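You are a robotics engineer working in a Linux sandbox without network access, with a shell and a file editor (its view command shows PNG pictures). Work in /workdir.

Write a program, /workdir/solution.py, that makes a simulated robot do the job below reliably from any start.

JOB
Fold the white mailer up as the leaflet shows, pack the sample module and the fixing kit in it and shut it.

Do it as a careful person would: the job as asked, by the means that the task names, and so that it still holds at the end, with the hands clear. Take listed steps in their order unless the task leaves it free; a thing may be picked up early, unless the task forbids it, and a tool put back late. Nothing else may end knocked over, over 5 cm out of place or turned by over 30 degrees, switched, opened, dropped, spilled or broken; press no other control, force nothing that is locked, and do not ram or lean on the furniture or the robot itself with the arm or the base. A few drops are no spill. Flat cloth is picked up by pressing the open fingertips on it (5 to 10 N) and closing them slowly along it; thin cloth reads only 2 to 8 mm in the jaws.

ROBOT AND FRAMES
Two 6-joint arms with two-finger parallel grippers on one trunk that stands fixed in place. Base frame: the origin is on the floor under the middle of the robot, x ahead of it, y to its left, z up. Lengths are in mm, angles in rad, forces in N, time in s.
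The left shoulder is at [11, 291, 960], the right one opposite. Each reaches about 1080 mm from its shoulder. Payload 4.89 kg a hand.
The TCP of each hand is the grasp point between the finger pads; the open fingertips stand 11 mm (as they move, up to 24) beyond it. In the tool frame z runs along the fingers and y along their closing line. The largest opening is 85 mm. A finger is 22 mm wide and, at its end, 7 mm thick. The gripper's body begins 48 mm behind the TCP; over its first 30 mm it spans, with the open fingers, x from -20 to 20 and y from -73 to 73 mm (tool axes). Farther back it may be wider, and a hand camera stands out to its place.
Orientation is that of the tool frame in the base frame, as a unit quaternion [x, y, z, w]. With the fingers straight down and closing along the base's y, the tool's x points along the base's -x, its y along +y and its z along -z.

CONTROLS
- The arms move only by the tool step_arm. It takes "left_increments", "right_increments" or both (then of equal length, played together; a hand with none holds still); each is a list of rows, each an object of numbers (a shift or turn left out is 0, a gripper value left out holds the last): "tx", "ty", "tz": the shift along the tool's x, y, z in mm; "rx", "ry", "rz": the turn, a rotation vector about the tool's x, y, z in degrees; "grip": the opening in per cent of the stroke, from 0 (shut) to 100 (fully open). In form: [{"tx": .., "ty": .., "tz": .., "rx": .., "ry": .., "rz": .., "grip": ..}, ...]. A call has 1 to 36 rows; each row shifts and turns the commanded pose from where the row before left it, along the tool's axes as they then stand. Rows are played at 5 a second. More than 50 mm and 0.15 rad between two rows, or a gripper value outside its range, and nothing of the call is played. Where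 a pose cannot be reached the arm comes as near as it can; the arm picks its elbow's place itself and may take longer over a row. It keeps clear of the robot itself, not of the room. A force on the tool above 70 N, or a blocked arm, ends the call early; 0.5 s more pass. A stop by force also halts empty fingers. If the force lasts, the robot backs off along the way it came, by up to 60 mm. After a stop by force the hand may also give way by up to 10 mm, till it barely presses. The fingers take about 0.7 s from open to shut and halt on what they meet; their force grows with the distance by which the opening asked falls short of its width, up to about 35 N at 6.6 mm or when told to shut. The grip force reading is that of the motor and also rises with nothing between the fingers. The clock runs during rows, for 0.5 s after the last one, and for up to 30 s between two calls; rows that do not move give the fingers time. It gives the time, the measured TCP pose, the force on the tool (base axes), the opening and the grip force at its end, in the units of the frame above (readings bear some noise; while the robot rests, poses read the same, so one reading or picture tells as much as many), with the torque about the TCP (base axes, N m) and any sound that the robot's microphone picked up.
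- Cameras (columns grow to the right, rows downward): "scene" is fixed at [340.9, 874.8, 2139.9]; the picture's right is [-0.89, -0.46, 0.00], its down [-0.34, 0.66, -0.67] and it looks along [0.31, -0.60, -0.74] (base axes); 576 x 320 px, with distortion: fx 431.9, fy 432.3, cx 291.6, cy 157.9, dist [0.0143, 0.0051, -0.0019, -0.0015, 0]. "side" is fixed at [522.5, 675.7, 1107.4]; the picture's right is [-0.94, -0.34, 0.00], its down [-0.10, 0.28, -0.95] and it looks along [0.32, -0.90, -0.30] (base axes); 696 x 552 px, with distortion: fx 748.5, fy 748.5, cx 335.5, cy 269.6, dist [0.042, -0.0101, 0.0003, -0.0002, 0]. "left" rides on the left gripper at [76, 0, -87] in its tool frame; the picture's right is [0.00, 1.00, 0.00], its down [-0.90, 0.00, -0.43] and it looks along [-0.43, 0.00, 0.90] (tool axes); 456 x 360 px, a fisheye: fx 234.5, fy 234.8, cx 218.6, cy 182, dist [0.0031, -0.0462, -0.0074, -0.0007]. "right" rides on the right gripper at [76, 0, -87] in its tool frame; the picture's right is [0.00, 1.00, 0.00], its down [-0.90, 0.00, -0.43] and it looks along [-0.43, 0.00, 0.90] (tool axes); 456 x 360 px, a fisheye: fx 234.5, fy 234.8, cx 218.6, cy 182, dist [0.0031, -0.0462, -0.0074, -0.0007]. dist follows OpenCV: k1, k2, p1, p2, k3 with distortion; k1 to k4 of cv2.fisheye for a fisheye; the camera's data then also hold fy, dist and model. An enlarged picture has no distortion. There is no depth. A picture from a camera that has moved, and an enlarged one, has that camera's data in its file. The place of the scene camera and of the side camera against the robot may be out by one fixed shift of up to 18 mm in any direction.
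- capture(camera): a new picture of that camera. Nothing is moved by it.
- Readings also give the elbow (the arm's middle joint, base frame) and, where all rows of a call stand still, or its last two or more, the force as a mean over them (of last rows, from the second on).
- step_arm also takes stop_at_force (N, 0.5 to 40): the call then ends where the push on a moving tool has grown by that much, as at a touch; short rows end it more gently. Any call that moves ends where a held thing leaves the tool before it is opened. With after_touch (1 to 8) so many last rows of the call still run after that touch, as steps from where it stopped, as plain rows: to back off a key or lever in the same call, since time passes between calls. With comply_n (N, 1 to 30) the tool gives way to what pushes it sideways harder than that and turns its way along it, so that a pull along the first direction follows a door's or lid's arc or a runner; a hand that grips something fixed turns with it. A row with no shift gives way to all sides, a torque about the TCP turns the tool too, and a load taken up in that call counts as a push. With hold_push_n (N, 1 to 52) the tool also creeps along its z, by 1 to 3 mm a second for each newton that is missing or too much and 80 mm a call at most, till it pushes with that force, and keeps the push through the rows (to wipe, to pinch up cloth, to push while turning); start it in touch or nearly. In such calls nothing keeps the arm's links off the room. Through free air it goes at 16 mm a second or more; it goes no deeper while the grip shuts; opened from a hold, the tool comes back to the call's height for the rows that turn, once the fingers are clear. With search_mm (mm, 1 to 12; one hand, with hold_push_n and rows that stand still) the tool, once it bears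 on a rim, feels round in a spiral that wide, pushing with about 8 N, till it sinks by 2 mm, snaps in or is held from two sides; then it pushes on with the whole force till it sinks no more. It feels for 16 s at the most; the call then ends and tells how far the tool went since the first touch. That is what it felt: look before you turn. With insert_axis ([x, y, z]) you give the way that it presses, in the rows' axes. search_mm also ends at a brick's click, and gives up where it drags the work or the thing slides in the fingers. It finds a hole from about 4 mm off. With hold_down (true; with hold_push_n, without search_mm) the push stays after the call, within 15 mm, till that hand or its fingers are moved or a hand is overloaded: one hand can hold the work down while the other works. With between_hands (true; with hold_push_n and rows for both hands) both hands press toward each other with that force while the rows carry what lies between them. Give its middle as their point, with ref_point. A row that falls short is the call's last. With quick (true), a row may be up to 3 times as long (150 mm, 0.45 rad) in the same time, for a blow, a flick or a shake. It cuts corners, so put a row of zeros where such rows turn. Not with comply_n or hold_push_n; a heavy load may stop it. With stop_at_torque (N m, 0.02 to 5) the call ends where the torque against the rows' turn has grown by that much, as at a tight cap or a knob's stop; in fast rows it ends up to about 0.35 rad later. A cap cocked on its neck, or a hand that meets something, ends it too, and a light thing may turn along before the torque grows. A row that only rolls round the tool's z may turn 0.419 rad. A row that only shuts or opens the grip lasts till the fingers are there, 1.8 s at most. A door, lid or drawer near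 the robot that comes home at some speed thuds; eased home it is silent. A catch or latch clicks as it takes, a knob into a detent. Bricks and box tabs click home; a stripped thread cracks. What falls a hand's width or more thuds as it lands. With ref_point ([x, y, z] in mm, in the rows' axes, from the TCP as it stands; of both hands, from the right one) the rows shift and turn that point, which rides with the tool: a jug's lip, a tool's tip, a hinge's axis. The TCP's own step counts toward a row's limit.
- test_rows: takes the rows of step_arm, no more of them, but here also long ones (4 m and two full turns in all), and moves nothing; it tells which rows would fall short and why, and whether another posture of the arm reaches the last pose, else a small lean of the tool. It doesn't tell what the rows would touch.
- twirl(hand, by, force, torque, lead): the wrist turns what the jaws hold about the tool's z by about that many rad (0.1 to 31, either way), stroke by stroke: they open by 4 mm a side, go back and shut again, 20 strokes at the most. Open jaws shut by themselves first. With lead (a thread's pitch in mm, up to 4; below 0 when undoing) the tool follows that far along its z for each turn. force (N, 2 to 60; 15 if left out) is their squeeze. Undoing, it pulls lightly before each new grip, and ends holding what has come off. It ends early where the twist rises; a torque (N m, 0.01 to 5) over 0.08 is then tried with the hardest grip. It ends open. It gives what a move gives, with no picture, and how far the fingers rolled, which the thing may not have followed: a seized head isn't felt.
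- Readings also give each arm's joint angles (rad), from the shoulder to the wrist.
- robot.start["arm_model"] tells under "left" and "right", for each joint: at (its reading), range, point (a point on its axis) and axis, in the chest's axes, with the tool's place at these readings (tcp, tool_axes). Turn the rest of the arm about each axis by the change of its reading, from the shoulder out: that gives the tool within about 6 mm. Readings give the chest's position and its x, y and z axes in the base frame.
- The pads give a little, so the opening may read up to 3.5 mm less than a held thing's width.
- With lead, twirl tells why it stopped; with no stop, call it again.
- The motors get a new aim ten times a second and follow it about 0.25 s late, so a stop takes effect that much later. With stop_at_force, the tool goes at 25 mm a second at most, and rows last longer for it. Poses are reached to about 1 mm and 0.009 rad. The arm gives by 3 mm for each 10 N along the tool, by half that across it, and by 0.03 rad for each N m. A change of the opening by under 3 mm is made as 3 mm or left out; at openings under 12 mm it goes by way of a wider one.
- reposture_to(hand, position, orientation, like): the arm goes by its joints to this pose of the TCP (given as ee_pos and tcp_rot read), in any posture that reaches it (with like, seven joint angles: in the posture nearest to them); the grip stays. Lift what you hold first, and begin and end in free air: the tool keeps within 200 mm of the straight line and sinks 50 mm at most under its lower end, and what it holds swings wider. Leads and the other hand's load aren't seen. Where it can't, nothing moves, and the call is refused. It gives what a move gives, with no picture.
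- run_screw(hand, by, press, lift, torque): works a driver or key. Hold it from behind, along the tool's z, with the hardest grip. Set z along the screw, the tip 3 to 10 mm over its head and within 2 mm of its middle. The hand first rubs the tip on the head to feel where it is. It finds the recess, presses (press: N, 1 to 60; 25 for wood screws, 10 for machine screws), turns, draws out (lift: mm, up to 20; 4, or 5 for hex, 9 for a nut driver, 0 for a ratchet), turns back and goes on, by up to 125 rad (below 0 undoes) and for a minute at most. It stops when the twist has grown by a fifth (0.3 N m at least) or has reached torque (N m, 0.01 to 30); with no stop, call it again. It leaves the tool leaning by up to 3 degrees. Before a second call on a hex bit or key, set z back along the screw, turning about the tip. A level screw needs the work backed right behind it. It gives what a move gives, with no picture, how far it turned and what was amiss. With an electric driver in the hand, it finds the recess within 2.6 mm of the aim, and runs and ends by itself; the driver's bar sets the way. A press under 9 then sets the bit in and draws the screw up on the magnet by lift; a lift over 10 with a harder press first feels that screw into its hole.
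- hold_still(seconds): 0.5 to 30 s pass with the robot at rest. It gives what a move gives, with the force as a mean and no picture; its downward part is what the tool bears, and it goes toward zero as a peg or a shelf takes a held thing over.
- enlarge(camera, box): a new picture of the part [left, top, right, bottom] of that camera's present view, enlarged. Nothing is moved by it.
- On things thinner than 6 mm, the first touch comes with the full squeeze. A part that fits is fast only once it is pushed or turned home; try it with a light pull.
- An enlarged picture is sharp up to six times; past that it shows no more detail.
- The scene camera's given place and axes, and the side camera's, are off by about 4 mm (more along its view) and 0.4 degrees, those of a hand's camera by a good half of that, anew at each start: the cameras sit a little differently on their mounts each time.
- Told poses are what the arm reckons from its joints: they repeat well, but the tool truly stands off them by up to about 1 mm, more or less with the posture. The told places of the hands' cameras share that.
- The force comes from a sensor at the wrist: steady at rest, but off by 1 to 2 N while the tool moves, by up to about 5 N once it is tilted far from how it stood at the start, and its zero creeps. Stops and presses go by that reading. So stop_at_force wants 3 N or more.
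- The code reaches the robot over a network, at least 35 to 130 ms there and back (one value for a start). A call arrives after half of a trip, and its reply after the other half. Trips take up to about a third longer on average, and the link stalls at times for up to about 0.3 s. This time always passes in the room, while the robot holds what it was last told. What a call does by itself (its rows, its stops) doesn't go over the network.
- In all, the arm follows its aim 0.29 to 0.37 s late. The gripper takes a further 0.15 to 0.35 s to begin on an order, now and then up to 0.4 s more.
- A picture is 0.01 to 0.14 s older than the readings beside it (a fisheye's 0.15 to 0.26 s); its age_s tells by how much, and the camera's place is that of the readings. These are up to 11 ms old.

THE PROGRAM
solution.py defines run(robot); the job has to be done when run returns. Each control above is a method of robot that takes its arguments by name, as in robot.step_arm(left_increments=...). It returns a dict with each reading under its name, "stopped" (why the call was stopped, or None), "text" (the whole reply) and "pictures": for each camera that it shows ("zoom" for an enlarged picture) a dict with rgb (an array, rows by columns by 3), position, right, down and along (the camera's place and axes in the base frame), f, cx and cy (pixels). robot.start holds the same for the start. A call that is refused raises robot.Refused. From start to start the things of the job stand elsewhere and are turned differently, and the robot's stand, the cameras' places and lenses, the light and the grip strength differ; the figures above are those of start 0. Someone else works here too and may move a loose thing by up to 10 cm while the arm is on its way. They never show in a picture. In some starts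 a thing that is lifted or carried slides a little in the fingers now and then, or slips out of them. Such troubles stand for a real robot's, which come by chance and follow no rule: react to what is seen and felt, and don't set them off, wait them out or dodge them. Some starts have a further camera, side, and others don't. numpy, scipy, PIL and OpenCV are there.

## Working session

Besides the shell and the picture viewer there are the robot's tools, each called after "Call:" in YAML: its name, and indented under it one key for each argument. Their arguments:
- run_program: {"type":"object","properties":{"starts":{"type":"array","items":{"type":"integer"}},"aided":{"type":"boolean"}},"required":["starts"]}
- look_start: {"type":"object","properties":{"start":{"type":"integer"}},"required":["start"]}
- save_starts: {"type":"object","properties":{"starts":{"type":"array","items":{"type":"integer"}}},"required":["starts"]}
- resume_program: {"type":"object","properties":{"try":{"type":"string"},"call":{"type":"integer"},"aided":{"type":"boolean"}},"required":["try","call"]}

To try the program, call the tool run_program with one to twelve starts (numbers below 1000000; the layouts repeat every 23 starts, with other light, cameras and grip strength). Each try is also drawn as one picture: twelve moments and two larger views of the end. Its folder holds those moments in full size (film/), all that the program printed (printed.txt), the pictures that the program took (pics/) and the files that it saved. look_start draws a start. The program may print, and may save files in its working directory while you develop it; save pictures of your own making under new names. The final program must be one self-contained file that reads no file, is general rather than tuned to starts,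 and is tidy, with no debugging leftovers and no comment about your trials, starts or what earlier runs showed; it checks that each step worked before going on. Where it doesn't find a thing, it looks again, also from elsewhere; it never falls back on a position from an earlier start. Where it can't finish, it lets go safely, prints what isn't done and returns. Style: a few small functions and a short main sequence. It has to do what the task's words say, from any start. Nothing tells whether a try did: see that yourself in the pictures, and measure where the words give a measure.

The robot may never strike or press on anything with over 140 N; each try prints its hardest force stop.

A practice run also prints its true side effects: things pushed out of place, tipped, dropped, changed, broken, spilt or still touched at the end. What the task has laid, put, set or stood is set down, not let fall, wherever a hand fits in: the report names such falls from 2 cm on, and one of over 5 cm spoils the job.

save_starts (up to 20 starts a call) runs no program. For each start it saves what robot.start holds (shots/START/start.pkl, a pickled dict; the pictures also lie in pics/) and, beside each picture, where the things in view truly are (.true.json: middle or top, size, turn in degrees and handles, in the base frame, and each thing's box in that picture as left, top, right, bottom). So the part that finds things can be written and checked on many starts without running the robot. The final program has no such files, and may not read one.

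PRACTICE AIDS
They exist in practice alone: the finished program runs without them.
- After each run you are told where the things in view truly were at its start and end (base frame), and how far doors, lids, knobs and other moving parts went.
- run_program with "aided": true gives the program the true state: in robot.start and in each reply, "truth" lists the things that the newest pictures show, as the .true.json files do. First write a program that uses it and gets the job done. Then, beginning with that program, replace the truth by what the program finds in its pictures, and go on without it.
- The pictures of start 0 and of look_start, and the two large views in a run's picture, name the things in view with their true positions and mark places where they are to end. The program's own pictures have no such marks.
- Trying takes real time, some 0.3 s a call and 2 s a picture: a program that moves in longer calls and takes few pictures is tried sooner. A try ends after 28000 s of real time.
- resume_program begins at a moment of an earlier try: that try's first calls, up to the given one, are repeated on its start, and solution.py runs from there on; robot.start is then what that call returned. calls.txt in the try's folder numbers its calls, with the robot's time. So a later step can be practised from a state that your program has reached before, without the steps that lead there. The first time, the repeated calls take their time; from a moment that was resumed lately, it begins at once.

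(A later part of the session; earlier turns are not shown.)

```bash
cd /workdir && cat solution.py | head -420
```

```text
"""Folds the white mailer, packs the sample module and the fixing kit in it and shuts it.

The box's own frame has its origin under the middle of its floor, u to its right, v toward its lid and z up.
Lengths are in mm and angles in degrees.
"""
import re
from collections import namedtuple
from itertools import product

import cv2
import numpy as np
from scipy.ndimage import map_coordinates
from scipy.optimize import least_squares
from scipy.spatial.transform import Rotation

HANDS = ("left", "right")
OTHER = {"left": "right", "right": "left"}
SIDE = {"left": 1, "right": -1}
SHOULDERS = {"left": 60 + 420j, "right": 60 - 420j}  # first joints of the arms, as x + y * 1j
REACH = 885  # from there, with the fingers straight down
TABLE = 740  # height of the packing table
WORK_Y = -60  # where along the table the box is folded
UP = np.array([0.0, 0.0, 1.0])

# A pose of a hand: the point between its fingertips, its tool axes and its opening.
Pose = namedtuple("Pose", "tip axes width")


class Trouble(Exception):
    """A step did not work."""


def require(condition, complaint):
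    if not condition:
        raise Trouble(complaint)


# ---------------------------------------------------------------- geometry

def unit(vector):
    return np.asarray(vector, float) / np.linalg.norm(vector)


def cos(degrees):
    return np.cos(np.radians(degrees))


def sin(degrees):
    return np.sin(np.radians(degrees))


def wrap(degrees):
    return (degrees + 180) % 360 - 180


def finger_length(width):
    """How far the fingertips stand beyond the TCP at this opening."""
    return np.sqrt(57.5**2 - (width / 2 - 5.7) ** 2) - 33


def shifted(pose, by):
    return pose._replace(tip=pose.tip + by)


def drawn_back(pose, distance):
    return shifted(pose, -distance * pose.axes[:, 2])


def at_height(pose, height):
    return shifted(pose, (TABLE + height - pose.tip[2]) * UP)


class Frame:
    """A place, turned about the vertical by yaw and then about its own second axis by roll."""

    def __init__(self, origin, yaw, roll=0):
        self.origin, self.yaw = np.array(origin, float), wrap(yaw)
        self.axes = Rotation.from_euler("ZY", (yaw, roll), degrees=True).as_matrix()

    def points(self, local):
        return self.origin + np.array(local) @ self.axes.T

    def point(self, *local):
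        return self.points(local)

    def pose(self, tip, wrist, camera, width=0):
        """The fingertips at tip, the wrist and the camera in the given directions from them."""
        z = -unit(self.axes @ wrist)
        y = unit(np.cross(z, self.axes @ camera))
        return Pose(self.point(*tip), np.column_stack([np.cross(y, z), y, z]), width)

    def near(self, other, distance, turn):
        return np.linalg.norm(self.origin - other.origin) < distance and abs(wrap(self.yaw - other.yaw)) < turn


def upright(x, y, height, yaw=0, width=0):
    """The fingers straight down, so high above the table; the camera looks along yaw."""
    return Frame((x, y, TABLE), yaw).pose((0, 0, height), UP, (-1, 0, 0), width)


def lean_for(hand, point):
    """By what slope (x + y * 1j) a hand that points down has to lean toward its shoulder to reach the point."""
    inward = SHOULDERS[hand] - point
    return max(abs(inward) - REACH, 0) / 220 * inward / abs(inward)


def between(start, end, step, turn):
    """Poses on the straight way to end, at most step mm and turn degrees apart."""
    spin = Rotation.from_matrix(start.axes.T @ end.axes).as_rotvec()
    count = int(max(np.linalg.norm(end.tip - start.tip) / step, np.degrees(np.linalg.norm(spin)) / turn)) + 1
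    return [Pose(start.tip + part * (end.tip - start.tip), start.axes @ Rotation.from_rotvec(part * spin).as_matrix(),
                 start.width + part * (end.width - start.width)) for part in np.arange(1, count + 1) / count]


# ---------------------------------------------------------------- moving

def row_for(last, pose):
    """The row of step_arm that leads from the last pose to this one."""
    shift = drawn_back(pose, finger_length(pose.width)).tip - drawn_back(last, finger_length(last.width)).tip
    spin = Rotation.from_matrix(last.axes.T @ pose.axes).as_rotvec(degrees=True)
    row = dict(zip(("tx", "ty", "tz", "rx", "ry", "rz"), map(float, [*last.axes.T @ shift, *spin])))
    if pose.width != last.width:
        row["grip"] = float(np.clip(pose.width / 0.85, 0, 100))
    return row


class Bot:
    """Moves the hands through poses. Keeps the newest readings and what is known of the table and the box."""

    def __init__(self, robot):
        self.robot, self.reading = robot, robot.start
        self.aim = {hand: self.pose(hand) for hand in HANDS}
        self.camera_errors = np.zeros((2, 7))
        self.edge = 600  # x of the table's front edge; a rough figure till it has been seen
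        self.ends = None  # y of the table's two ends
        self.box = self.outline = self.holder = None  # the box's place, its present shape and the hand that has it
        self.clicked = self.retrying = False

    def call(self, control, **arguments):
        try:
            reply = getattr(self.robot, control)(**arguments)
        except self.robot.Refused as refusal:
            raise Trouble(str(refusal)) from refusal
        if "left_ee_pos" in reply:
            self.reading = reply
        self.clicked |= "click" in reply["text"]
        return reply

    def wait(self, seconds):
        self.call("hold_still", seconds=seconds)

    def width(self, hand):
        return self.reading[hand + "_grip_width"]

    def force(self, hand):
        return np.array(self.reading[hand + "_ft_force"])

    def has_card(self, hand):
        return self.aim[hand].width == 0 and 1 < self.width(hand) < 5

    def pose(self, hand, width=None):
        """The measured pose, as it would be at the given opening."""
        width = min(85, self.width(hand)) if width is None else width
        axes = Rotation.from_quat(self.reading[hand + "_tcp_rot"]).as_matrix()
        return Pose(self.reading[hand + "_ee_pos"] + finger_length(width) * axes[:, 2], axes, width)

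    def play(self, paths, loose=False, **options):
        """Plays one pose a row. Tells whether a touch that was asked for ended the call.

        Card that yields to closing fingers, or is only guided loosely between them, is not taken for lost.
        """
        paths = {hand: path + path[-1:] * (max(map(len, paths.values())) - len(path)) for hand, path in paths.items()}
        while any(paths.values()):
            rows = {hand + "_increments": list(map(row_for, [self.aim[hand], *path], path[:36]))
                    for hand, path in paths.items()}
            stopped = self.call("step_arm", **rows, **options)["stopped"]
            for hand, path in paths.items():
                self.follow(hand, path[:36][-1], stopped or "hold_push_n" in options)
            if not stopped:
                paths = {hand: path[36:] for hand, path in paths.items()}
            elif "as was asked" in stopped:
                return True
            elif "left the tool" in stopped and (loose or any("grip" in row for row in sum(rows.values(), []))):
                done = int(re.search(r"row (\d+)", stopped)[1])
                paths = {hand: self.path(hand, path[done:] or path[-1:]) for hand, path in paths.items()}
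            else:
                raise Trouble(stopped)
        return False

    def follow(self, hand, aim, interrupted):
        """Notes the hand's new aim. It is the measured pose after a stop, or where the free hand is off its aim."""
        now = self.pose(hand, aim.width)
        off = np.linalg.norm(now.tip - aim.tip) + 40 * np.linalg.norm(now.axes - aim.axes)
        adrift = off > 3.5 and np.linalg.norm(self.force(hand)) < (5 if off < 10 else 9)
        self.aim[hand] = now if interrupted or adrift else aim
        require(interrupted or off <= 20, f"the {hand} hand did not get to where it was sent")

    def path(self, hand, poses, step=38, turn=8):
        path = [self.aim[hand]]
        for pose in poses:
            path += between(path[-1], pose, step, turn)
        return path[1:]

    def move(self, hand, *poses, step=38, turn=8, **options):
        return self.play({hand: self.path(hand, poses, step, turn)}, **options)

    def move_both(self, poses):
        self.play({hand: self.path(hand, [pose]) for hand, pose in zip(HANDS, poses)})


# Where the hands look from: x from the table's edge, y outward from the work, height and inward turn.
LOOKOUTS = [(-70, 330, 290, 0), (110, 300, 260, 70), (-30, 200, 260, -20)]


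def lookout(bot, hand, number=0, width=0):
    x, y, height, turn = LOOKOUTS[number]
    return upright(bot.edge + x, WORK_Y + y * SIDE[hand], height, -turn * SIDE[hand], width)


def go_rest(bot, hand, *by_way_of):
    bot.move(hand, *by_way_of, lookout(bot, hand))


def withdraw(bot, hand):
    """Lets go of any card and takes the hand out of the work, the way that its fingers point."""
    pose, way = bot.aim[hand], []
    if pose.tip[2] < TABLE + 250:
        pose = shifted(pose, 5 * UP)._replace(width=min(pose.width + 25, 85) if bot.width(hand) > 1 else 0)
        bot.move(hand, pose)
        way = [drawn_back(pose, 100), at_height(drawn_back(pose, 100), 270)]
    go_rest(bot, hand, *way)


# ---------------------------------------------------------------- seeing

def colour_mask(rgb, colour):
    """Where the green mat shows, or a thing of the given colour together with the print on it."""
    red, green, blue = cv2.split(cv2.GaussianBlur(np.float32(rgb), (0, 0), 0.6))
    mask = np.uint8({"green": (red < 0.72 * green) & (blue < 1.15 * green) & (green - red > 15),
                     "orange": (red > 1.2 * green) & (blue < 0.75 * green) & (red - blue > 25),
                     "blue": (blue > 1.35 * green) & (blue > 1.8 * red) & (blue - green > 15)}[colour])
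    if colour != "green":
        joined = cv2.morphologyEx(mask, cv2.MORPH_CLOSE, np.ones((5, 5)))
        for contour in cv2.findContours(joined, cv2.RETR_EXTERNAL, cv2.CHAIN_APPROX_SIMPLE)[0]:
            cv2.fillConvexPoly(mask, cv2.convexHull(contour), 1)
    return mask


class View:
    """Where a hand's fisheye camera sees one colour.

    The error holds the camera's shift and turn on its mount, and by how many pixels its rims bleed.
    """

    def __init__(self, picture, colour, error, edge):
        self.camera, self.error, self.edge, self.eye = picture, error, edge, picture["position"]
        self.axes = np.column_stack([picture[axis] for axis in ("right", "down", "along")])
        mask = colour_mask(picture["rgb"], colour)
        inside, outside = (cv2.distanceTransform(part, cv2.DIST_L2, 5) for part in (mask, 1 - mask))
        self.from_rim = np.clip(inside - outside + 0.5 - mask, -99, 99)
        brightness = cv2.blur(picture["rgb"].max(2), (3, 3))
        dark = (brightness < 0.3 * np.percentile(brightness, 90)) & (mask == 0)
        self.dark = cv2.dilate(np.uint8(dark), np.ones((5, 5)))

    def project(self, points):
        """The rows and columns of these points of the room, and how many mm a pixel spans there."""
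        local = (points - self.eye) @ self.axes
        x, y, z = np.moveaxis(local + self.error[:3] + np.cross(self.error[3:6] / 600, local), -1, 0)
        radius = np.hypot(x, y) + 1e-9
        angle = np.arctan2(radius, z)
        scale = angle * np.polyval([*self.camera["dist"][::-1], 1], np.minimum(angle, 1.3) ** 2) / radius
        rows = self.camera["cy"] - 0.5 + self.camera["fy"] * scale * y
        columns = self.camera["cx"] - 0.5 + self.camera["f"] * scale * x
        return (rows, columns), np.hypot(radius, z) / self.camera["f"]

    def depth(self, points):
        """By how many mm the points appear inside the colour's rim (below 0: outside it)."""
        pixels, span = self.project(points)
        return (map_coordinates(self.from_rim, pixels, order=1, cval=-99) + self.error[6]) * span

    def is_blind(self, points):
        """Whether the points lie outside the picture or behind one of the black grippers."""
        return map_coordinates(self.dark, self.project(points)[0], order=0, cval=1) > 0

    def on_table(self, points):
        """The places of the table's plane that lie behind the points."""
        return self.eye + (points - self.eye) * (self.eye[2] - TABLE) / (self.eye[2] - points[..., 2:])


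def look(bot, hands=HANDS, colour="green"):
    bot.wait(0.5)
    pictures = {hand: bot.call("capture", camera=hand)["pictures"][hand] for hand in hands}
    return [View(pictures[hand], colour, bot.camera_errors[HANDS.index(hand)], bot.edge) for hand in hands]


def shows(views, points):
    """For each point, whether any view has its colour there. Where the mat shows, nothing is in the way."""
    return np.any([view.depth(points) > 0 for view in views], 0)


def dotted(corners, spacing=8):
    """Points along the line through the corners."""
    return np.vstack([np.linspace(start, end, int(np.linalg.norm(end - start) / spacing) + 1, endpoint=False)
                      for start, end in zip(corners, corners[1:])])


def flat_shape(line, *walls):
    """Card that lies on the table, given by the right half of its outline. Walls (v from, v to, height) hide some."""
    half = dotted(np.array([(u, v, 1.4) for u, v in line]))
    points = np.vstack([half, half * (-1, 1, 1)])

    def outline(view, place):
        u, v, z = np.linspace(points, (view.eye - place.origin) @ place.axes, 80).T
        hidden = [(abs(u) < 148) & (near < v) & (v < far) & (z < top) for near, far, top in walls]
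        return points[~np.any(hidden + [z < 0], (0, 2))]
    return outline


def block_shape(length, width, height, foot=0):
    """A block, whose outline depends on where it is seen from. Its foot is rounded and does not show."""
    corners = np.array([(u * length / 2, v * width / 2, z) for u in (-1, 1) for v in (-1, 1) for z in (foot, height)])

    def outline(view, place):
        order = cv2.convexHull(np.float32(view.on_table(place.points(corners))[:, :2]), returnPoints=False)[:, 0]
        return dotted(corners[[*order, order[0]]], 4)
    return outline


FRONT_LINE = [(12, -118.5), (95, -118.5), (119, -114), (143.5, -100), (143.5, -56)]
SIDE_LINE = [(146, -55), (163, -55), (170, -51), (232.3, -48.3), (233.5, 0), (232.3, 48.3),
             (170, 51), (163, 55), (146, 55)]
LID_LINE = [(143.5, 56), (143.5, 100), (119, 114), (96, 119), (116, 133), (142.7, 166), (142.7, 197.5),
            (87, 217), (82.5, 224), (82.5, 262), (76, 276), (62, 282.5), (0, 282.5)]
FLAT = flat_shape(FRONT_LINE + SIDE_LINE + LID_LINE)
BACK_UP = flat_shape(FRONT_LINE + SIDE_LINE, (10, 75, 230))
ENDS_UP = flat_shape(SIDE_LINE, (25, 85, 230), (-72, -50, 66))


def tray_shape(view, place):
    points = block_shape(199, 111, 68, 3.5)(view, place)
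    return points[(points[:, 1] < 45) | (points[:, 2] < 55)]  # the lid rises from the rest


def sighted(view, shape, place):
    """The points of the shape's outline that should show in the view against the mat."""
    points = shape(view, place)
    there = place.points(points)
    return points[(view.on_table(there)[:, 0] > view.edge + 10) & ~view.is_blind(there)]


def misfits(views, outlines, height, places):
    """How far the outlines' points appear off the colour's rim, for any number of places (x, y, yaw)."""
    x, y, yaw = np.moveaxis(np.asarray(places), -1, 0)[..., None]
    results = []
    for view, points in zip(views, outlines):
        u, v, z = points.T
        there = np.broadcast_arrays(x + u * cos(yaw) - v * sin(yaw), y + u * sin(yaw) + v * cos(yaw), height + z)
        results.append(view.depth(np.stack(there, -1)))
    return np.concatenate(results, -1)


def search(views, shape, place, reach, turn):
    """The place within reach and turn of this one where the shape's outline best follows the colour's rim."""
    for step, twist in ((15, 8), (6, 3), (2.5, 1)):
        outlines = [points[::len(points) // 60 + 1] for points in (sighted(view, shape, place) for view in views)]
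        shifts, turns = np.arange(-reach, reach + 1, step), np.arange(-turn, turn + 0.1, twist)
        places = (*place.origin[:2], place.yaw) + np.stack(np.meshgrid(shifts, shifts, turns), -1).reshape(-1, 3)
        costs = [np.minimum(abs(misfits(views, outlines, place.origin[2], part)), 1.5 * step).sum(-1)
                 for part in np.array_split(places, len(places) // 4000 + 1)]
        x, y, yaw = places[np.argmin(np.concatenate(costs))]
        place, reach, turn = Frame((x, y, place.origin[2]), yaw), 2 * step, 2 * twist
    return place


def refine(views, shape, place, tolerance=2.5, errors=np.zeros((0, 7))):
    """The best place near this one, and the share of the outline that fits. Given camera errors are corrected too."""
    outlines = [sighted(view, shape, place) for view in views]

    def residuals(values):
        errors[:] = values[3:].reshape(-1, 7)
        misses = misfits(views, outlines, place.origin[2], values[:3])
        return np.r_[misses / np.hypot(1, misses / tolerance), 2 * values[3:]]
    values = least_squares(residuals, np.r_[place.origin[:2], place.yaw, errors.ravel()]).x
    fitting = abs(residuals(values)[:sum(map(len, outlines))]) < 0.8 * tolerance
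    return Frame((*values[:2], place.origin[2]), values[2]), fitting.sum() / max(len(fitting), 30)


def locate(views, shape, guesses, reach, turn, tolerance=2.5):
    """The best fit round any of the guesses, and its share. A very good fit ends the search."""
    fits = []
    for guess in guesses:
        fits.append(refine(views, shape, search(views, shape, guess, reach, turn), tolerance))
        if fits[-1][1] > 0.85:
            break
    return max(fits, key=lambda fit: fit[1])


def table_map(views, xs, ys, height=0):
    """A picture from above, with a row for each x and a column for each y, of where the views' colour shows."""
    return np.uint8(shows(views, np.stack(np.meshgrid(xs, ys, TABLE + height, indexing="ij"), -1)[:, :, 0]))


def survey(bot):
    """Finds the table's edge and ends and the flat blank, and from the blank how the cameras sit on the hands."""
    views = []
    for number in range(len(LOOKOUTS))[::-1]:
        bot.move_both([lookout(bot, hand, number) for hand in HANDS])
        views += look(bot)
    xs, ys = np.arange(400, 1100, 2), np.arange(-1000, 700, 10)
    mat = table_map(views, xs, ys)
    columns = mat.sum(0) > 60
    require(columns.any(), "the table is not in view")
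    bot.edge, bot.ends = np.median(xs[mat[:, columns].argmax(0)]), ys[columns][[0, -1]]
    bot.camera_errors[:] = 0
    guesses = [Frame((bot.edge + 200, WORK_Y - 140, TABLE), yaw) for yaw in range(0, 360, 24)]
    bot.box, share = locate(views, FLAT, guesses, 270, 8, tolerance=8)
    for tolerance in (8, 4, 2.5):
        bot.box, share = refine(views, FLAT, bot.box, tolerance, bot.camera_errors)
    require(share > 0.65, "the flat blank was not found")
    bot.outline = FLAT
```

Call:
run_program:
  starts: [248,249,250,251,252,253,254,255,256,257,258,259]

```text
start 248: the program ran to its end; ended at 752 s after 443 calls; force stops 0; side effects: none; picture: runs/074_start248/film.png
truly, at the start (base frame, mm): white mailer middle [761.0, -199.0, 741.0], turned -79.0 degrees; sample module middle [840.0, 96.0, 752.0], turned -158.0 degrees; white mailer inside top [765.0, -198.0, 743.0], turned -79.0 degrees; fixing kit middle [670.0, -591.0, 749.0], turned -16.0 degrees; white mailer right front ear middle [702.0, -332.0, 741.0], turned to -0.0 degrees (shut 90.0, open 0.0); white mailer front wall middle [677.0, -216.0, 741.0], turned to 0.0 degrees (shut 90.0, open 0.0); white mailer right outer wall middle [787.0, -327.0, 741.0], turned to -0.0 degrees (shut 90.0, open 0.0); white mailer right wall top middle [794.0, -362.0, 741.0], turned to 0.0 degrees (shut 90.0, open 0.0); white mailer right inner wall middle [801.0, -397.0, 741.0], turned to 0.0 degrees (shut 90.0, open 0.0); white mailer left front ear middle [654.0, -99.0, 741.0], turned to -0.0 degrees (shut 90.0, open 0.0)
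truly, at the end (base frame, mm): white mailer middle [714.0, -60.0, 741.0], turned -89.0 degrees; sample module middle [711.0, -59.0, 755.0], turned 92.0 degrees; white mailer inside top [718.0, -60.0, 743.0], turned -89.0 degrees; fixing kit middle [716.0, -59.0, 776.0], turned 92.0 degrees; white mailer left wall top middle [711.0, 35.0, 806.0], turned to 92.7 degrees (shut 90.0, open 0.0); white mailer right wall top middle [716.0, -155.0, 806.0], turned to 94.8 degrees (shut 90.0, open 0.0); white mailer left front ear middle [681.0, 34.0, 773.0], turned to 89.5 degrees (shut 90.0, open 0.0); white mailer right front ear middle [686.0, -156.0, 773.0], turned to 89.5 degrees (shut 90.0, open 0.0); white mailer left outer wall middle [711.0, 39.0, 774.0], turned to 89.6 degrees (shut 90.0, open 0.0); white mailer right outer wall middle [716.0, -158.0, 774.0], turned to 89.6 degrees (shut 90.0, open 0.0); white mailer left lid wing middle [713.0, 27.0, 780.0], turned to 89.1 degrees (shut 90.0, open 0.0); white mailer left inner wall middle [712.0, 31.0, 774.0], turned to 86.6 degrees (shut 90.0, open 0.0); white mailer right lid wing middle [717.0, -148.0, 780.0], turned to 88.1 degrees (shut 90.0, open 0.0); white mailer right inner wall middle [716.0, -152.0, 774.0], turned to 85.5 degrees (shut 90.0, open 0.0); white mailer left back ear middle [741.0, 36.0, 772.0], turned to 89.5 degrees (shut 90.0, open 0.0); white mailer right back ear middle [746.0, -154.0, 772.0], turned to 89.5 degrees (shut 90.0, open 0.0)
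truly, parts that move: white mailer right front ear turns from 90 (shut) to 0 (open) degrees: -0 at the start, -22.9 to 166.9 on the way, 89.5 at the end; white mailer front wall turns from 90 (shut) to 0 (open) degrees: 0 at the start, 0 to 144.9 on the way, 89.2 at the end; white mailer right outer wall turns from 90 (shut) to 0 (open) degrees: -0 at the start, -0 to 92.8 on the way, 89.6 at the end; white mailer right wall top turns from 90 (shut) to 0 (open) degrees: 0 at the start, 0 to 99.4 on the way, 94.8 at the end; white mailer right inner wall turns from 90 (shut) to 0 (open) degrees: 0 at the start, 0 to 109.6 on the way, 85.5 at the end; white mailer left front ear turns from 90 (shut) to 0 (open) degrees: -0 at the start, -22.9 to 171.7 on the way, 89.5 at the end; white mailer left inner wall turns from 90 (shut) to 0 (open) degrees: 0 at the start, 0 to 100.6 on the way, 86.6 at the end; white mailer left wall top turns from 90 (shut) to 0 (open) degrees: 0 at the start, 0 to 99.5 on the way, 92.7 at the end
Trouble with putting the sample module aside: stopped in row 5 (left hand): the held thing left the tool; the commanded pose is now the measured one
Trouble with packing the fixing kit: stopped in row 5 (right hand): the held thing left the tool; the commanded pose is now the measured one
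Trouble with shutting the lid: stopped in row 1 (right hand): the held thing left the tool; the commanded pose is now the measured one
The mailer is folded, packed and shut.

start 249: the program ran to its end; ended at 682 s after 379 calls; force stops 0; side effects: none; picture: runs/074_start249/film.png
truly, at the start (base frame, mm): white mailer middle [795.0, -124.0, 741.0], turned -105.0 degrees; sample module middle [904.0, 220.0, 752.0], turned -173.0 degrees; white mailer inside top [798.0, -125.0, 743.0], turned -105.0 degrees; fixing kit middle [785.0, -642.0, 749.0], turned 28.0 degrees; white mailer right inner wall middle [741.0, -318.0, 741.0], turned to 0.0 degrees (shut 90.0, open 0.0); white mailer right wall top middle [750.0, -284.0, 741.0], turned to 0.0 degrees (shut 90.0, open 0.0); white mailer right front ear middle [681.0, -215.0, 741.0], turned to -0.0 degrees (shut 90.0, open 0.0); white mailer left front ear middle [744.0, 14.0, 741.0], turned to -0.0 degrees (shut 90.0, open 0.0); white mailer right outer wall middle [760.0, -250.0, 741.0], turned to -0.0 degrees (shut 90.0, open 0.0); white mailer left inner wall middle [848.0, 71.0, 741.0], turned to 0.0 degrees (shut 90.0, open 0.0); white mailer front wall middle [711.0, -101.0, 741.0], turned to 0.0 degrees (shut 90.0, open 0.0); white mailer left wall top middle [839.0, 37.0, 741.0], turned to 0.0 degrees (shut 90.0, open 0.0); white mailer left outer wall middle [829.0, 3.0, 741.0], turned to -0.0 degrees (shut 90.0, open 0.0)
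truly, at the end (base frame, mm): white mailer middle [766.0, -63.0, 741.0], turned -89.0 degrees; sample module middle [763.0, -59.0, 755.0], turned 92.0 degrees; white mailer inside top [770.0, -63.0, 743.0], turned -89.0 degrees; fixing kit middle [767.0, -63.0, 776.0], turned 92.0 degrees; white mailer right wall top middle [768.0, -158.0, 806.0], turned to 94.8 degrees (shut 90.0, open 0.0); white mailer left wall top middle [764.0, 32.0, 807.0], turned to 89.8 degrees (shut 90.0, open 0.0); white mailer right front ear middle [737.0, -158.0, 773.0], turned to 89.5 degrees (shut 90.0, open 0.0); white mailer left front ear middle [734.0, 32.0, 773.0], turned to 89.5 degrees (shut 90.0, open 0.0); white mailer right outer wall middle [768.0, -161.0, 774.0], turned to 89.6 degrees (shut 90.0, open 0.0); white mailer left outer wall middle [764.0, 36.0, 774.0], turned to 89.6 degrees (shut 90.0, open 0.0); white mailer right lid wing middle [769.0, -151.0, 780.0], turned to 88.1 degrees (shut 90.0, open 0.0); white mailer left lid wing middle [766.0, 25.0, 780.0], turned to 89.1 degrees (shut 90.0, open 0.0); white mailer right inner wall middle [768.0, -155.0, 774.0], turned to 85.5 degrees (shut 90.0, open 0.0); white mailer left inner wall middle [764.0, 29.0, 775.0], turned to 89.6 degrees (shut 90.0, open 0.0); white mailer left back ear middle [794.0, 33.0, 772.0], turned to 89.5 degrees (shut 90.0, open 0.0); white mailer right back ear middle [797.0, -157.0, 772.0], turned to 89.5 degrees (shut 90.0, open 0.0)
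truly, parts that move: white mailer right inner wall turns from 90 (shut) to 0 (open) degrees: 0 at the start, 0 to 110 on the way, 85.5 at the end; white mailer right wall top turns from 90 (shut) to 0 (open) degrees: 0 at the start, 0 to 99.3 on the way, 94.8 at the end; white mailer right front ear turns from 90 (shut) to 0 (open) degrees: -0 at the start, -23.3 to 169.8 on the way, 89.5 at the end; white mailer left front ear turns from 90 (shut) to 0 (open) degrees: -0 at the start, -23.3 to 168.2 on the way, 89.5 at the end; white mailer right outer wall turns from 90 (shut) to 0 (open) degrees: -0 at the start, -2.2 to 92.6 on the way, 89.6 at the end; white mailer left inner wall turns from 90 (shut) to 0 (open) degrees: 0 at the start, 0 to 110 on the way, 89.6 at the end; white mailer front wall turns from 90 (shut) to 0 (open) degrees: 0 at the start, 0 to 145 on the way, 89.2 at the end; white mailer left wall top turns from 90 (shut) to 0 (open) degrees: 0 at the start, 0 to 99.5 on the way, 89.8 at the end
The mailer is folded, packed and shut.

start 250: the program ran to its end; ended at 699 s after 399 calls; force stops 0; side effects: none; picture: runs/074_start250/film.png
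truly, at the start (base frame, mm): white mailer middle [760.0, -234.0, 741.0], turned -111.0 degrees; sample module middle [802.0, 128.0, 752.0], turned -179.0 degrees; white mailer inside top [764.0, -235.0, 743.0], turned -111.0 degrees; fixing kit middle [860.0, -541.0, 749.0], turned 0.0 degrees; white mailer left front ear middle [723.0, -92.0, 741.0], turned to -0.0 degrees (shut 90.0, open 0.0); white mailer left inner wall middle [832.0, -45.0, 741.0], turned to 0.0 degrees (shut 90.0, open 0.0); white mailer left wall top middle [819.0, -78.0, 741.0], turned to 0.0 degrees (shut 90.0, open 0.0); white mailer left outer wall middle [807.0, -111.0, 741.0], turned to -0.0 degrees (shut 90.0, open 0.0); white mailer front wall middle [679.0, -203.0, 741.0], turned to 0.0 degrees (shut 90.0, open 0.0); white mailer left back ear middle [882.0, -153.0, 741.0], turned to 0.0 degrees (shut 90.0, open 0.0); white mailer right front ear middle [638.0, -314.0, 741.0], turned to -0.0 degrees (shut 90.0, open 0.0); white mailer back wall middle [841.0, -265.0, 741.0], turned to -0.0 degrees (shut 90.0, open 0.0)
truly, at the end (base frame, mm): white mailer middle [716.0, -62.0, 741.0], turned -90.0 degrees; sample module middle [711.0, -63.0, 755.0], turned 90.0 degrees; white mailer inside top [720.0, -62.0, 743.0], turned -90.0 degrees; fixing kit middle [714.0, -60.0, 776.0], turned 91.0 degrees; white mailer right wall top middle [717.0, -157.0, 806.0], turned to 93.0 degrees (shut 90.0, open 0.0); white mailer left wall top middle [716.0, 33.0, 807.0], turned to 87.7 degrees (shut 90.0, open 0.0); white mailer right front ear middle [687.0, -157.0, 773.0], turned to 89.5 degrees (shut 90.0, open 0.0); white mailer left front ear middle [685.0, 33.0, 773.0], turned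 to 89.5 degrees (shut 90.0, open 0.0); white mailer right outer wall middle [717.0, -160.0, 774.0], turned to 89.6 degrees (shut 90.0, open 0.0); white mailer left outer wall middle [716.0, 37.0, 774.0], turned to 89.6 degrees (shut 90.0, open 0.0); white mailer right lid wing middle [718.0, -149.0, 781.0], turned to 89.1 degrees (shut 90.0, open 0.0); white mailer left lid wing middle [717.0, 26.0, 781.0], turned to 89.1 degrees (shut 90.0, open 0.0); white mailer right inner wall middle [717.0, -153.0, 774.0], turned to 86.4 degrees (shut 90.0, open 0.0); white mailer left inner wall middle [716.0, 30.0, 775.0], turned to 91.6 degrees (shut 90.0, open 0.0); white mailer right back ear middle [747.0, -157.0, 772.0], turned to 89.5 degrees (shut 90.0, open 0.0); white mailer left back ear middle [745.0, 34.0, 772.0], turned to 89.5 degrees (shut 90.0, open 0.0)
truly, parts that move: white mailer left front ear turns from 90 (shut) to 0 (open) degrees: -0 at the start, -21.2 to 168.2 on the way, 89.5 at the end; white mailer left inner wall turns from 90 (shut) to 0 (open) degrees: 0 at the start, 0 to 109.3 on the way, 91.6 at the end; white mailer left wall top turns from 90 (shut) to 0 (open) degrees: 0 at the start, 0 to 99.5 on the way, 87.7 at the end; white mailer left outer wall turns from 90 (shut) to 0 (open) degrees: -0 at the start, -0 to 91.2 on the way, 89.6 at the end; white mailer front wall turns from 90 (shut) to 0 (open) degrees: 0 at the start, 0 to 144.2 on the way, 89.3 at the end; white mailer left back ear turns from 90 (shut) to 0 (open) degrees: 0 at the start, -73.6 to 166.4 on the way, 89.5 at the end; white mailer right front ear turns from 90 (shut) to 0 (open) degrees: -0 at the start, -21.2 to 169.5 on the way, 89.5 at the end; white mailer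 back wall turns from 90 (shut) to 0 (open) degrees: -0 at the start, -0 to 161.1 on the way, 91.1 at the end
Trouble with putting the fixing kit aside: stopped in row 5 (right hand): the held thing left the tool; the commanded pose is now the measured one
The mailer is folded, packed and shut.

start 251: the program ran to its end; ended at 732 s after 422 calls; force stops 0; side effects: none; picture: runs/074_start251/film.png
truly, at the start (base frame, mm): white mailer middle [786.0, -284.0, 741.0], turned -101.0 degrees; sample module middle [870.0, 49.0, 752.0], turned -154.0 degrees; white mailer inside top [790.0, -285.0, 743.0], turned -101.0 degrees; fixing kit middle [763.0, -605.0, 749.0], turned 122.0 degrees; white mailer left front ear middle [725.0, -151.0, 741.0], turned to -0.0 degrees (shut 90.0, open 0.0); white mailer left inner wall middle [824.0, -85.0, 741.0], turned to 0.0 degrees (shut 90.0, open 0.0); white mailer left wall top middle [818.0, -120.0, 741.0], turned to 0.0 degrees (shut 90.0, open 0.0)
truly, at the end (base frame, mm): white mailer middle [721.0, -64.0, 741.0], turned -90.0 degrees; sample module middle [722.0, -63.0, 755.0], turned 91.0 degrees; white mailer inside top [725.0, -64.0, 743.0], turned -90.0 degrees; fixing kit middle [723.0, -61.0, 776.0], turned -90.0 degrees; white mailer right wall top middle [721.0, -159.0, 807.0], turned to 89.1 degrees (shut 90.0, open 0.0); white mailer left wall top middle [720.0, 31.0, 806.0], turned to 90.6 degrees (shut 90.0, open 0.0); white mailer right front ear middle [691.0, -159.0, 773.0], turned to 89.5 degrees (shut 90.0, open 0.0); white mailer left front ear middle [690.0, 31.0, 773.0], turned to 89.5 degrees (shut 90.0, open 0.0); white mailer right outer wall middle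 [721.0, -163.0, 774.0], turned to 89.6 degrees (shut 90.0, open 0.0); white mailer right lid wing middle [722.0, -152.0, 780.0], turned to 89.1 degrees (shut 90.0, open 0.0); white mailer right inner wall middle [721.0, -156.0, 775.0], turned to 90.3 degrees (shut 90.0, open 0.0); white mailer left outer wall middle [720.0, 34.0, 774.0], turned to 89.6 degrees (shut 90.0, open 0.0); white mailer left lid wing middle [722.0, 23.0, 780.0], turned to 89.1 degrees (shut 90.0, open 0.0); white mailer left inner wall middle [720.0, 27.0, 774.0], turned to 88.8 degrees (shut 90.0, open 0.0); white mailer right back ear middle [751.0, -159.0, 772.0], turned to 89.5 degrees (shut 90.0, open 0.0); white mailer left back ear middle [750.0, 31.0, 772.0], turned to 89.5 degrees (shut 90.0, open 0.0)
truly, parts that move: white mailer left front ear turns from 90 (shut) to 0 (open) degrees: -0 at the start, -20.8 to 162.5 on the way, 89.5 at the end; white mailer left inner wall turns from 90 (shut) to 0 (open) degrees: 0 at the start, 0 to 109 on the way, 88.8 at the end; white mailer left wall top turns from 90 (shut) to 0 (open) degrees: 0 at the start, 0 to 99.4 on the way, 90.6 at the end; white mailer front wall turns from 90 (shut) to 0 (open) degrees: 0 at the start, 0 to 144.1 on the way, 89.2 at the end; white mailer right front ear turns from 90 (shut) to 0 (open) degrees: -0 at the start, -20.8 to 170.4 on the way, 89.5 at the end; white mailer right outer wall turns from 90 (shut) to 0 (open) degrees: -0 at the start, -0.2 to 93 on the way, 89.6 at the end; white mailer right wall top turns from 90 (shut) to 0 (open) degrees: 0 at the start, 0 to 99.4 on the way, 89.1 at the end; white mailer left outer wall turns from 90 (shut) to 0 (open) degrees: -0 at the start, -0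 to 93.1 on the way, 89.6 at the end
Trouble with packing the fixing kit: stopped in row 5 (right hand): the held thing left the tool; the commanded pose is now the measured one
The mailer is folded, packed and shut.

start 252: the program ran to its end; ended at 707 s after 389 calls; force stops 0; side effects: none; picture: runs/074_start252/film.png
truly, at the start (base frame, mm): white mailer middle [852.0, -342.0, 741.0], turned 39.0 degrees; sample module middle [889.0, 206.0, 752.0], turned -161.0 degrees; white mailer inside top [849.0, -338.0, 743.0], turned 39.0 degrees; fixing kit middle [704.0, -621.0, 749.0], turned -4.0 degrees; white mailer left inner wall middle [695.0, -469.0, 741.0], turned to 0.0 degrees (shut 90.0, open 0.0); white mailer left wall top middle [723.0, -447.0, 741.0], turned to 0.0 degrees (shut 90.0, open 0.0); white mailer tuck flap middle [692.0, -146.0, 741.0], turned to -0.0 degrees (shut 90.0, open 0.0); white mailer left outer wall middle [750.0, -424.0, 741.0], turned to -0.0 degrees (shut 90.0, open 0.0); white mailer left back ear middle [706.0, -351.0, 741.0], turned to 0.0 degrees (shut 90.0, open 0.0); white mailer left front ear middle [814.0, -483.0, 741.0], turned to -0.0 degrees (shut 90.0, open 0.0); white mailer right lid wing middle [829.0, -139.0, 741.0], turned to 0.0 degrees (shut 90.0, open 0.0); white mailer lid middle [743.0, -209.0, 741.0], turned to -0.0 degrees (shut 90.0, open 0.0); white mailer left lid wing middle [658.0, -279.0, 741.0], turned to 0.0 degrees (shut 90.0, open 0.0)
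truly, at the end (base frame, mm): white mailer middle [717.0, -61.0, 741.0], turned -89.0 degrees; sample module middle [710.0, -63.0, 755.0], turned 89.0 degrees; white mailer inside top [721.0, -61.0, 743.0], turned -89.0 degrees; fixing kit middle [717.0, -57.0, 776.0], turned 90.0 degrees; white mailer left wall top middle [715.0, 34.0, 807.0], turned to 89.4 degrees (shut 90.0, open 0.0); white mailer right wall top middle [719.0, -157.0, 806.0], turned to 92.7 degrees (shut 90.0, open 0.0); white mailer left front ear middle [685.0, 33.0, 773.0], turned to 89.5 degrees (shut 90.0, open 0.0); white mailer right front ear middle [689.0, -157.0, 773.0], turned to 89.5 degrees (shut 90.0, open 0.0); white mailer left outer wall middle [715.0, 37.0, 774.0], turned to 89.6 degrees (shut 90.0, open 0.0); white mailer right outer wall middle [719.0, -160.0, 774.0], turned to 89.6 degrees (shut 90.0, open 0.0); white mailer left lid wing middle [716.0, 26.0, 782.0], turned to 89.0 degrees (shut 90.0, open 0.0); white mailer right lid wing middle [720.0, -149.0, 782.0], turned to 89.0 degrees (shut 90.0, open 0.0); white mailer left inner wall middle [715.0, 30.0, 775.0], turned to 90.0 degrees (shut 90.0, open 0.0); white mailer right inner wall middle [719.0, -153.0, 774.0], turned to 86.6 degrees (shut 90.0, open 0.0); white mailer left back ear middle [745.0, 34.0, 772.0], turned to 89.5 degrees (shut 90.0, open 0.0); white mailer right back ear middle [749.0, -156.0, 772.0], turned to 89.5 degrees (shut 90.0, open 0.0)
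truly, parts that move: white mailer left inner wall turns from 90 (shut) to 0 (open) degrees: 0 at the start, 0 to 110.1 on the way, 90 at the end; white mailer left wall top turns from 90 (shut) to 0 (open) degrees: 0 at the start, 0 to 99.3 on the way, 89.4 at the end; white mailer tuck flap turns from 90 (shut) to 0 (open) degrees: -0 at the start, -1.7 to 126.8 on the way, 89.9 at the end; white mailer left outer wall turns from 90 (shut) to 0 (open) degrees: -0 at the start, -2 to 93.4 on the way, 89.6 at the end; white mailer left back ear turns from 90 (shut) to 0 (open) degrees: 0 at the start, -73.5 to 171.2 on the way, 89.5 at the end; white mailer left front ear turns from 90 (shut) to 0 (open) degrees: -0 at the start, -20.4 to 167 on the way, 89.5 at the end; white mailer right lid wing turns from 90 (shut) to 0 (open) degrees: 0 at the start, -0.9 to 162.9 on the way, 89 at the end; white mailer lid turns from 90 (shut) to 0 (open) degrees: -0 at the start, -42.9 to 89.7 on the way, 89.7 at the end
The mailer is folded, packed and shut.

start 253: the program ran to its end; ended at 778 s after 429 calls; force stops 0; side effects: none; picture: runs/074_start253/film.png
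truly, at the start (base frame, mm): white mailer middle [773.0, -132.0, 741.0], turned -105.0 degrees; sample module middle [839.0, 191.0, 752.0], turned 164.0 degrees; white mailer inside top [777.0, -133.0, 743.0], turned -105.0 degrees; fixing kit middle [821.0, -525.0, 749.0], turned -15.0 degrees
truly, at the end (base frame, mm): white mailer middle [719.0, -59.0, 741.0], turned -91.0 degrees; sample module middle [715.0, -60.0, 755.0], turned 89.0 degrees; white mailer inside top [723.0, -59.0, 743.0], turned -91.0 degrees; fixing kit middle [719.0, -60.0, 776.0], turned 90.0 degrees; white mailer left wall top middle [720.0, 36.0, 806.0], turned to 92.3 degrees (shut 90.0, open 0.0); white mailer right wall top middle [718.0, -154.0, 806.0], turned to 92.7 degrees (shut 90.0, open 0.0); white mailer left front ear middle [690.0, 37.0, 773.0], turned to 89.5 degrees (shut 90.0, open 0.0); white mailer right front ear middle [687.0, -154.0, 773.0], turned to 89.5 degrees (shut 90.0, open 0.0); white mailer left outer wall middle [720.0, 40.0, 774.0], turned to 89.6 degrees (shut 90.0, open 0.0); white mailer right outer wall middle [717.0, -157.0, 774.0], turned to 89.6 degrees (shut 90.0, open 0.0); white mailer left lid wing middle [721.0, 28.0, 781.0], turned to 89.1 degrees (shut 90.0, open 0.0); white mailer right lid wing middle [719.0, -146.0, 781.0], turned to 89.1 degrees (shut 90.0, open 0.0); white mailer left inner wall middle [720.0, 32.0, 774.0], turned to 87.0 degrees (shut 90.0, open 0.0); white mailer right inner wall middle [718.0, -150.0, 774.0], turned to 86.7 degrees (shut 90.0, open 0.0); white mailer right back ear middle [747.0, -154.0, 772.0], turned to 89.5 degrees (shut 90.0, open 0.0); white mailer left back ear middle [750.0, 36.0, 772.0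], turned to 89.5 degrees (shut 90.0, open 0.0)
truly, parts that move: white mailer right front ear turns from 90 (shut) to 0 (open) degrees: -0 at the start, -23.7 to 166.9 on the way, 89.5 at the end; white mailer right wall top turns from 90 (shut) to 0 (open) degrees: 0 at the start, 0 to 99.5 on the way, 92.7 at the end; white mailer right inner wall turns from 90 (shut) to 0 (open) degrees: 0 at the start, 0 to 109.6 on the way, 86.7 at the end; white mailer right outer wall turns from 90 (shut) to 0 (open) degrees: -0 at the start, -2.1 to 91.4 on the way, 89.6 at the end; white mailer front wall turns from 90 (shut) to 0 (open) degrees: 0 at the start, 0 to 145.1 on the way, 89.2 at the end; white mailer left front ear turns from 90 (shut) to 0 (open) degrees: -0 at the start, -23.7 to 169.6 on the way, 89.5 at the end; white mailer right back ear turns from 90 (shut) to 0 (open) degrees: 0 at the start, -74.9 to 172 on the way, 89.5 at the end; white mailer left inner wall turns from 90 (shut) to 0 (open) degrees: 0 at the start, 0 to 100.3 on the way, 87 at the end
Trouble with putting the sample module aside: the sample module is not between the fingers
Trouble with packing the sample module: stopped in row 13 (left hand): the held thing left the tool; the commanded pose is now the measured one
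The mailer is folded, packed and shut.

start 254: the program ran to its end; ended at 771 s after 422 calls; force stops 0; side effects: none; picture: runs/074_start254/film.png
truly, at the start (base frame, mm): white mailer middle [764.0, -138.0, 741.0], turned -90.0 degrees; sample module middle [703.0, 187.0, 752.0], turned 27.0 degrees; white mailer inside top [768.0, -138.0, 743.0], turned -90.0 degrees; fixing kit middle [701.0, -578.0, 749.0], turned -1.0 degrees; white mailer right front ear middle [678.0, -256.0, 741.0], turned to -0.0 degrees (shut 90.0, open 0.0); white mailer right inner wall middle [763.0, -340.0, 741.0], turned to 0.0 degrees (shut 90.0, open 0.0); white mailer right wall top middle [763.0, -305.0, 741.0], turned to 0.0 degrees (shut 90.0, open 0.0); white mailer left front ear middle [679.0, -19.0, 741.0], turned to -0.0 degrees (shut 90.0, open 0.0); white mailer right outer wall middle [763.0, -269.0, 741.0], turned to -0.0 degrees (shut 90.0, open 0.0); white mailer left inner wall middle [765.0, 64.0, 741.0], turned to 0.0 degrees (shut 90.0, open 0.0); white mailer left wall top middle [765.0, 29.0, 741.0], turned to 0.0 degrees (shut 90.0, open 0.0); white mailer left outer wall middle [764.0, -7.0, 741.0], turned to -0.0 degrees (shut 90.0, open 0.0); white mailer front wall middle [678.0, -137.0, 741.0], turned to 0.0 degrees (shut 90.0, open 0.0); white mailer right back ear middle [848.0, -257.0, 741.0], turned to 0.0 degrees (shut 90.0, open 0.0); white mailer left back ear middle [850.0, -20.0, 741.0], turned to 0.0 degrees (shut 90.0, open 0.0)
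truly, at the end (base frame, mm): white mailer middle [711.0, -61.0, 741.0], turned -90.0 degrees; sample module middle [708.0, -59.0, 755.0], turned -90.0 degrees; white mailer inside top [715.0, -61.0, 743.0], turned -90.0 degrees; fixing kit middle [709.0, -55.0, 776.0], turned 91.0 degrees; white mailer right wall top middle [711.0, -156.0, 807.0], turned to 89.9 degrees (shut 90.0, open 0.0); white mailer left wall top middle [711.0, 34.0, 806.0], turned to 92.6 degrees (shut 90.0, open 0.0); white mailer right front ear middle [681.0, -156.0, 773.0], turned to 89.5 degrees (shut 90.0, open 0.0); white mailer left front ear middle [681.0, 34.0, 773.0], turned to 89.5 degrees (shut 90.0, open 0.0); white mailer right outer wall middle [711.0, -160.0, 774.0], turned to 89.6 degrees (shut 90.0, open 0.0); white mailer left outer wall middle [711.0, 37.0, 774.0], turned to 89.6 degrees (shut 90.0, open 0.0); white mailer right lid wing middle [712.0, -148.0, 780.0], turned to 89.1 degrees (shut 90.0, open 0.0); white mailer right inner wall middle [711.0, -152.0, 775.0], turned to 89.5 degrees (shut 90.0, open 0.0); white mailer left lid wing middle [713.0, 26.0, 780.0], turned to 89.1 degrees (shut 90.0, open 0.0); white mailer left inner wall middle [711.0, 30.0, 774.0], turned to 86.8 degrees (shut 90.0, open 0.0); white mailer right back ear middle [741.0, -156.0, 772.0], turned to 89.5 degrees (shut 90.0, open 0.0); white mailer left back ear middle [741.0, 34.0, 772.0], turned to 89.5 degrees (shut 90.0, open 0.0)
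truly, parts that move: white mailer right front ear turns from 90 (shut) to 0 (open) degrees: -0 at the start, -25.1 to 167 on the way, 89.5 at the end; white mailer right inner wall turns from 90 (shut) to 0 (open) degrees: 0 at the start, 0 to 99.7 on the way, 89.5 at the end; white mailer right wall top turns from 90 (shut) to 0 (open) degrees: 0 at the start, 0 to 99.4 on the way, 89.9 at the end; white mailer left front ear turns from 90 (shut) to 0 (open) degrees: -0 at the start, -25.1 to 168.2 on the way, 89.5 at the end; white mailer right outer wall turns from 90 (shut) to 0 (open) degrees: -0 at the start, -0 to 91.8 on the way, 89.6 at the end; white mailer left inner wall turns from 90 (shut) to 0 (open) degrees: 0 at the start, 0 to 100.3 on the way, 86.8 at the end; white mailer left wall top turns from 90 (shut) to 0 (open) degrees: 0 at the start, 0 to 99.3 on the way, 92.6 at the end; white mailer left outer wall turns from 90 (shut) to 0 (open) degrees: -0 at the start, -0.4 to 92.8 on the way, 89.6 at the end
Trouble with putting the fixing kit aside: stopped in row 6 (right hand): the held thing left the tool; the commanded pose is now the measured one
The mailer is folded, packed and shut.

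start 255: the program ran to its end; ended at 664 s after 377 calls; force stops 0; side effects: none; picture: runs/074_start255/film.png
truly, at the start (base frame, mm): white mailer middle [756.0, -184.0, 741.0], turned -145.0 degrees; sample module middle [797.0, 120.0, 752.0], turned 9.0 degrees; white mailer inside top [758.0, -187.0, 743.0], turned -145.0 degrees; fixing kit middle [721.0, -522.0, 749.0], turned -136.0 degrees; white mailer front wall middle [706.0, -113.0, 741.0], turned to 0.0 degrees (shut 90.0, open 0.0); white mailer left front ear middle [804.0, -46.0, 741.0], turned to -0.0 degrees (shut 90.0, open 0.0); white mailer right inner wall middle [591.0, -300.0, 741.0], turned to -0.0 degrees (shut 90.0, open 0.0); white mailer right wall top middle [620.0, -280.0, 741.0], turned to -0.0 degrees (shut 90.0, open 0.0); white mailer right back ear middle [708.0, -322.0, 741.0], turned to 0.0 degrees (shut 90.0, open 0.0); white mailer right front ear middle [610.0, -182.0, 741.0], turned to -0.0 degrees (shut 90.0, open 0.0); white mailer right outer wall middle [649.0, -259.0, 741.0], turned to -0.0 degrees (shut 90.0, open 0.0); white mailer right lid wing middle [764.0, -388.0, 741.0], turned to 0.0 degrees (shut 90.0, open 0.0); white mailer left outer wall middle [863.0, -108.0, 741.0], turned to -0.0 degrees (shut 90.0, open 0.0); white mailer left wall top middle [893.0, -87.0, 741.0], turned to 0.0 degrees (shut 90.0, open 0.0); white mailer left inner wall middle [921.0, -67.0, 741.0], turned to 0.0 degrees (shut 90.0, open 0.0); white mailer back wall middle [806.0, -254.0, 741.0], turned to -0.0 degrees (shut 90.0, open 0.0)
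truly, at the end (base frame, mm): white mailer middle [716.0, -56.0, 741.0], turned -90.0 degrees; sample module middle [711.0, -53.0, 755.0], turned -89.0 degrees; white mailer inside top [720.0, -56.0, 743.0], turned -90.0 degrees; fixing kit middle [714.0, -53.0, 776.0], turned -89.0 degrees; white mailer left wall top middle [715.0, 40.0, 806.0], turned to 92.5 degrees (shut 90.0, open 0.0); white mailer right wall top middle [717.0, -151.0, 807.0], turned to 83.3 degrees (shut 90.0, open 0.0); white mailer left front ear middle [685.0, 39.0, 773.0], turned to 89.5 degrees (shut 90.0, open 0.0); white mailer right front ear middle [686.0, -151.0, 773.0], turned to 89.5 degrees (shut 90.0, open 0.0); white mailer left outer wall middle [715.0, 43.0, 774.0], turned to 89.6 degrees (shut 90.0, open 0.0); white mailer left lid wing middle [717.0, 32.0, 780.0], turned to 89.1 degrees (shut 90.0, open 0.0); white mailer left inner wall middle [715.0, 36.0, 774.0], turned to 86.9 degrees (shut 90.0, open 0.0); white mailer right outer wall middle [717.0, -154.0, 774.0], turned to 89.6 degrees (shut 90.0, open 0.0); white mailer right lid wing middle [718.0, -143.0, 780.0], turned to 89.1 degrees (shut 90.0, open 0.0); white mailer right inner wall middle [717.0, -147.0, 775.0], turned to 96.0 degrees (shut 90.0, open 0.0); white mailer left back ear middle [745.0, 40.0, 772.0], turned to 89.5 degrees (shut 90.0, open 0.0); white mailer right back ear middle [746.0, -151.0, 772.0], turned to 89.5 degrees (shut 90.0, open 0.0)
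truly, parts that move: white mailer front wall turns from 90 (shut) to 0 (open) degrees: 0 at the start, 0 to 143.3 on the way, 89.2 at the end; white mailer left front ear turns from 90 (shut) to 0 (open) degrees: -0 at the start, -18.6 to 170.3 on the way, 89.5 at the end; white mailer right inner wall turns from 90 (shut) to 0 (open) degrees: -0 at the start, -0 to 99.9 on the way, 96 at the end; white mailer right wall top turns from 90 (shut) to 0 (open) degrees: -0 at the start, -0 to 99.2 on the way, 83.3 at the end; white mailer right back ear turns from 90 (shut) to 0 (open) degrees: 0 at the start, -77.4 to 172 on the way, 89.5 at the end; white mailer right front ear turns from 90 (shut) to 0 (open) degrees: -0 at the start, -18.6 to 168 on the way, 89.5 at the end; white mailer right outer wall turns from 90 (shut) to 0 (open) degrees: -0 at the start, -2.1 to 90.4 on the way, 89.6 at the end; white mailer right lid wing turns from 90 (shut) to 0 (open) degrees: 0 at the start, -3.4 to 163.8 on the way, 89.1 at the end
The mailer is folded, packed and shut.

start 256: the program ran to its end; ended at 728 s after 408 calls; force stops 0; side effects: none; picture: runs/074_start256/film.png
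truly, at the start (base frame, mm): white mailer middle [811.0, -299.0, 741.0], turned -44.0 degrees; sample module middle [891.0, 26.0, 752.0], turned -71.0 degrees; white mailer inside top [814.0, -297.0, 743.0], turned -44.0 degrees; fixing kit middle [809.0, -572.0, 749.0], turned 79.0 degrees; white mailer left front ear middle [667.0, -279.0, 741.0], turned to -0.0 degrees (shut 90.0, open 0.0); white mailer front wall middle [752.0, -362.0, 741.0], turned to 0.0 degrees (shut 90.0, open 0.0); white mailer right front ear middle [839.0, -443.0, 741.0], turned to -0.0 degrees (shut 90.0, open 0.0); white mailer left outer wall middle [716.0, -209.0, 741.0], turned to -0.0 degrees (shut 90.0, open 0.0); white mailer left wall top middle [690.0, -184.0, 741.0], turned to -0.0 degrees (shut 90.0, open 0.0); white mailer left inner wall middle [665.0, -160.0, 741.0], turned to -0.0 degrees (shut 90.0, open 0.0)
truly, at the end (base frame, mm): white mailer middle [768.0, -57.0, 741.0], turned -88.0 degrees; sample module middle [763.0, -61.0, 755.0], turned -88.0 degrees; white mailer inside top [772.0, -57.0, 743.0], turned -88.0 degrees; fixing kit middle [768.0, -59.0, 776.0], turned 92.0 degrees; white mailer left wall top middle [765.0, 38.0, 806.0], turned to 92.4 degrees (shut 90.0, open 0.0); white mailer right wall top middle [771.0, -153.0, 806.0], turned to 90.9 degrees (shut 90.0, open 0.0); white mailer right front ear middle [740.0, -153.0, 773.0], turned to 89.5 degrees (shut 90.0, open 0.0); white mailer left outer wall middle [765.0, 41.0, 774.0], turned to 89.6 degrees (shut 90.0, open 0.0); white mailer left lid wing middle [766.0, 30.0, 780.0], turned to 89.1 degrees (shut 90.0, open 0.0); white mailer right outer wall middle [771.0, -156.0, 774.0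], turned to 89.6 degrees (shut 90.0, open 0.0); white mailer left inner wall middle [765.0, 34.0, 774.0], turned to 87.0 degrees (shut 90.0, open 0.0); white mailer right lid wing middle [772.0, -145.0, 780.0], turned to 89.1 degrees (shut 90.0, open 0.0); white mailer right inner wall middle [771.0, -149.0, 774.0], turned to 88.5 degrees (shut 90.0, open 0.0); white mailer left back ear middle [794.0, 39.0, 772.0], turned to 89.5 degrees (shut 90.0, open 0.0); white mailer right back ear middle [800.0, -152.0, 772.0], turned to 89.5 degrees (shut 90.0, open 0.0)
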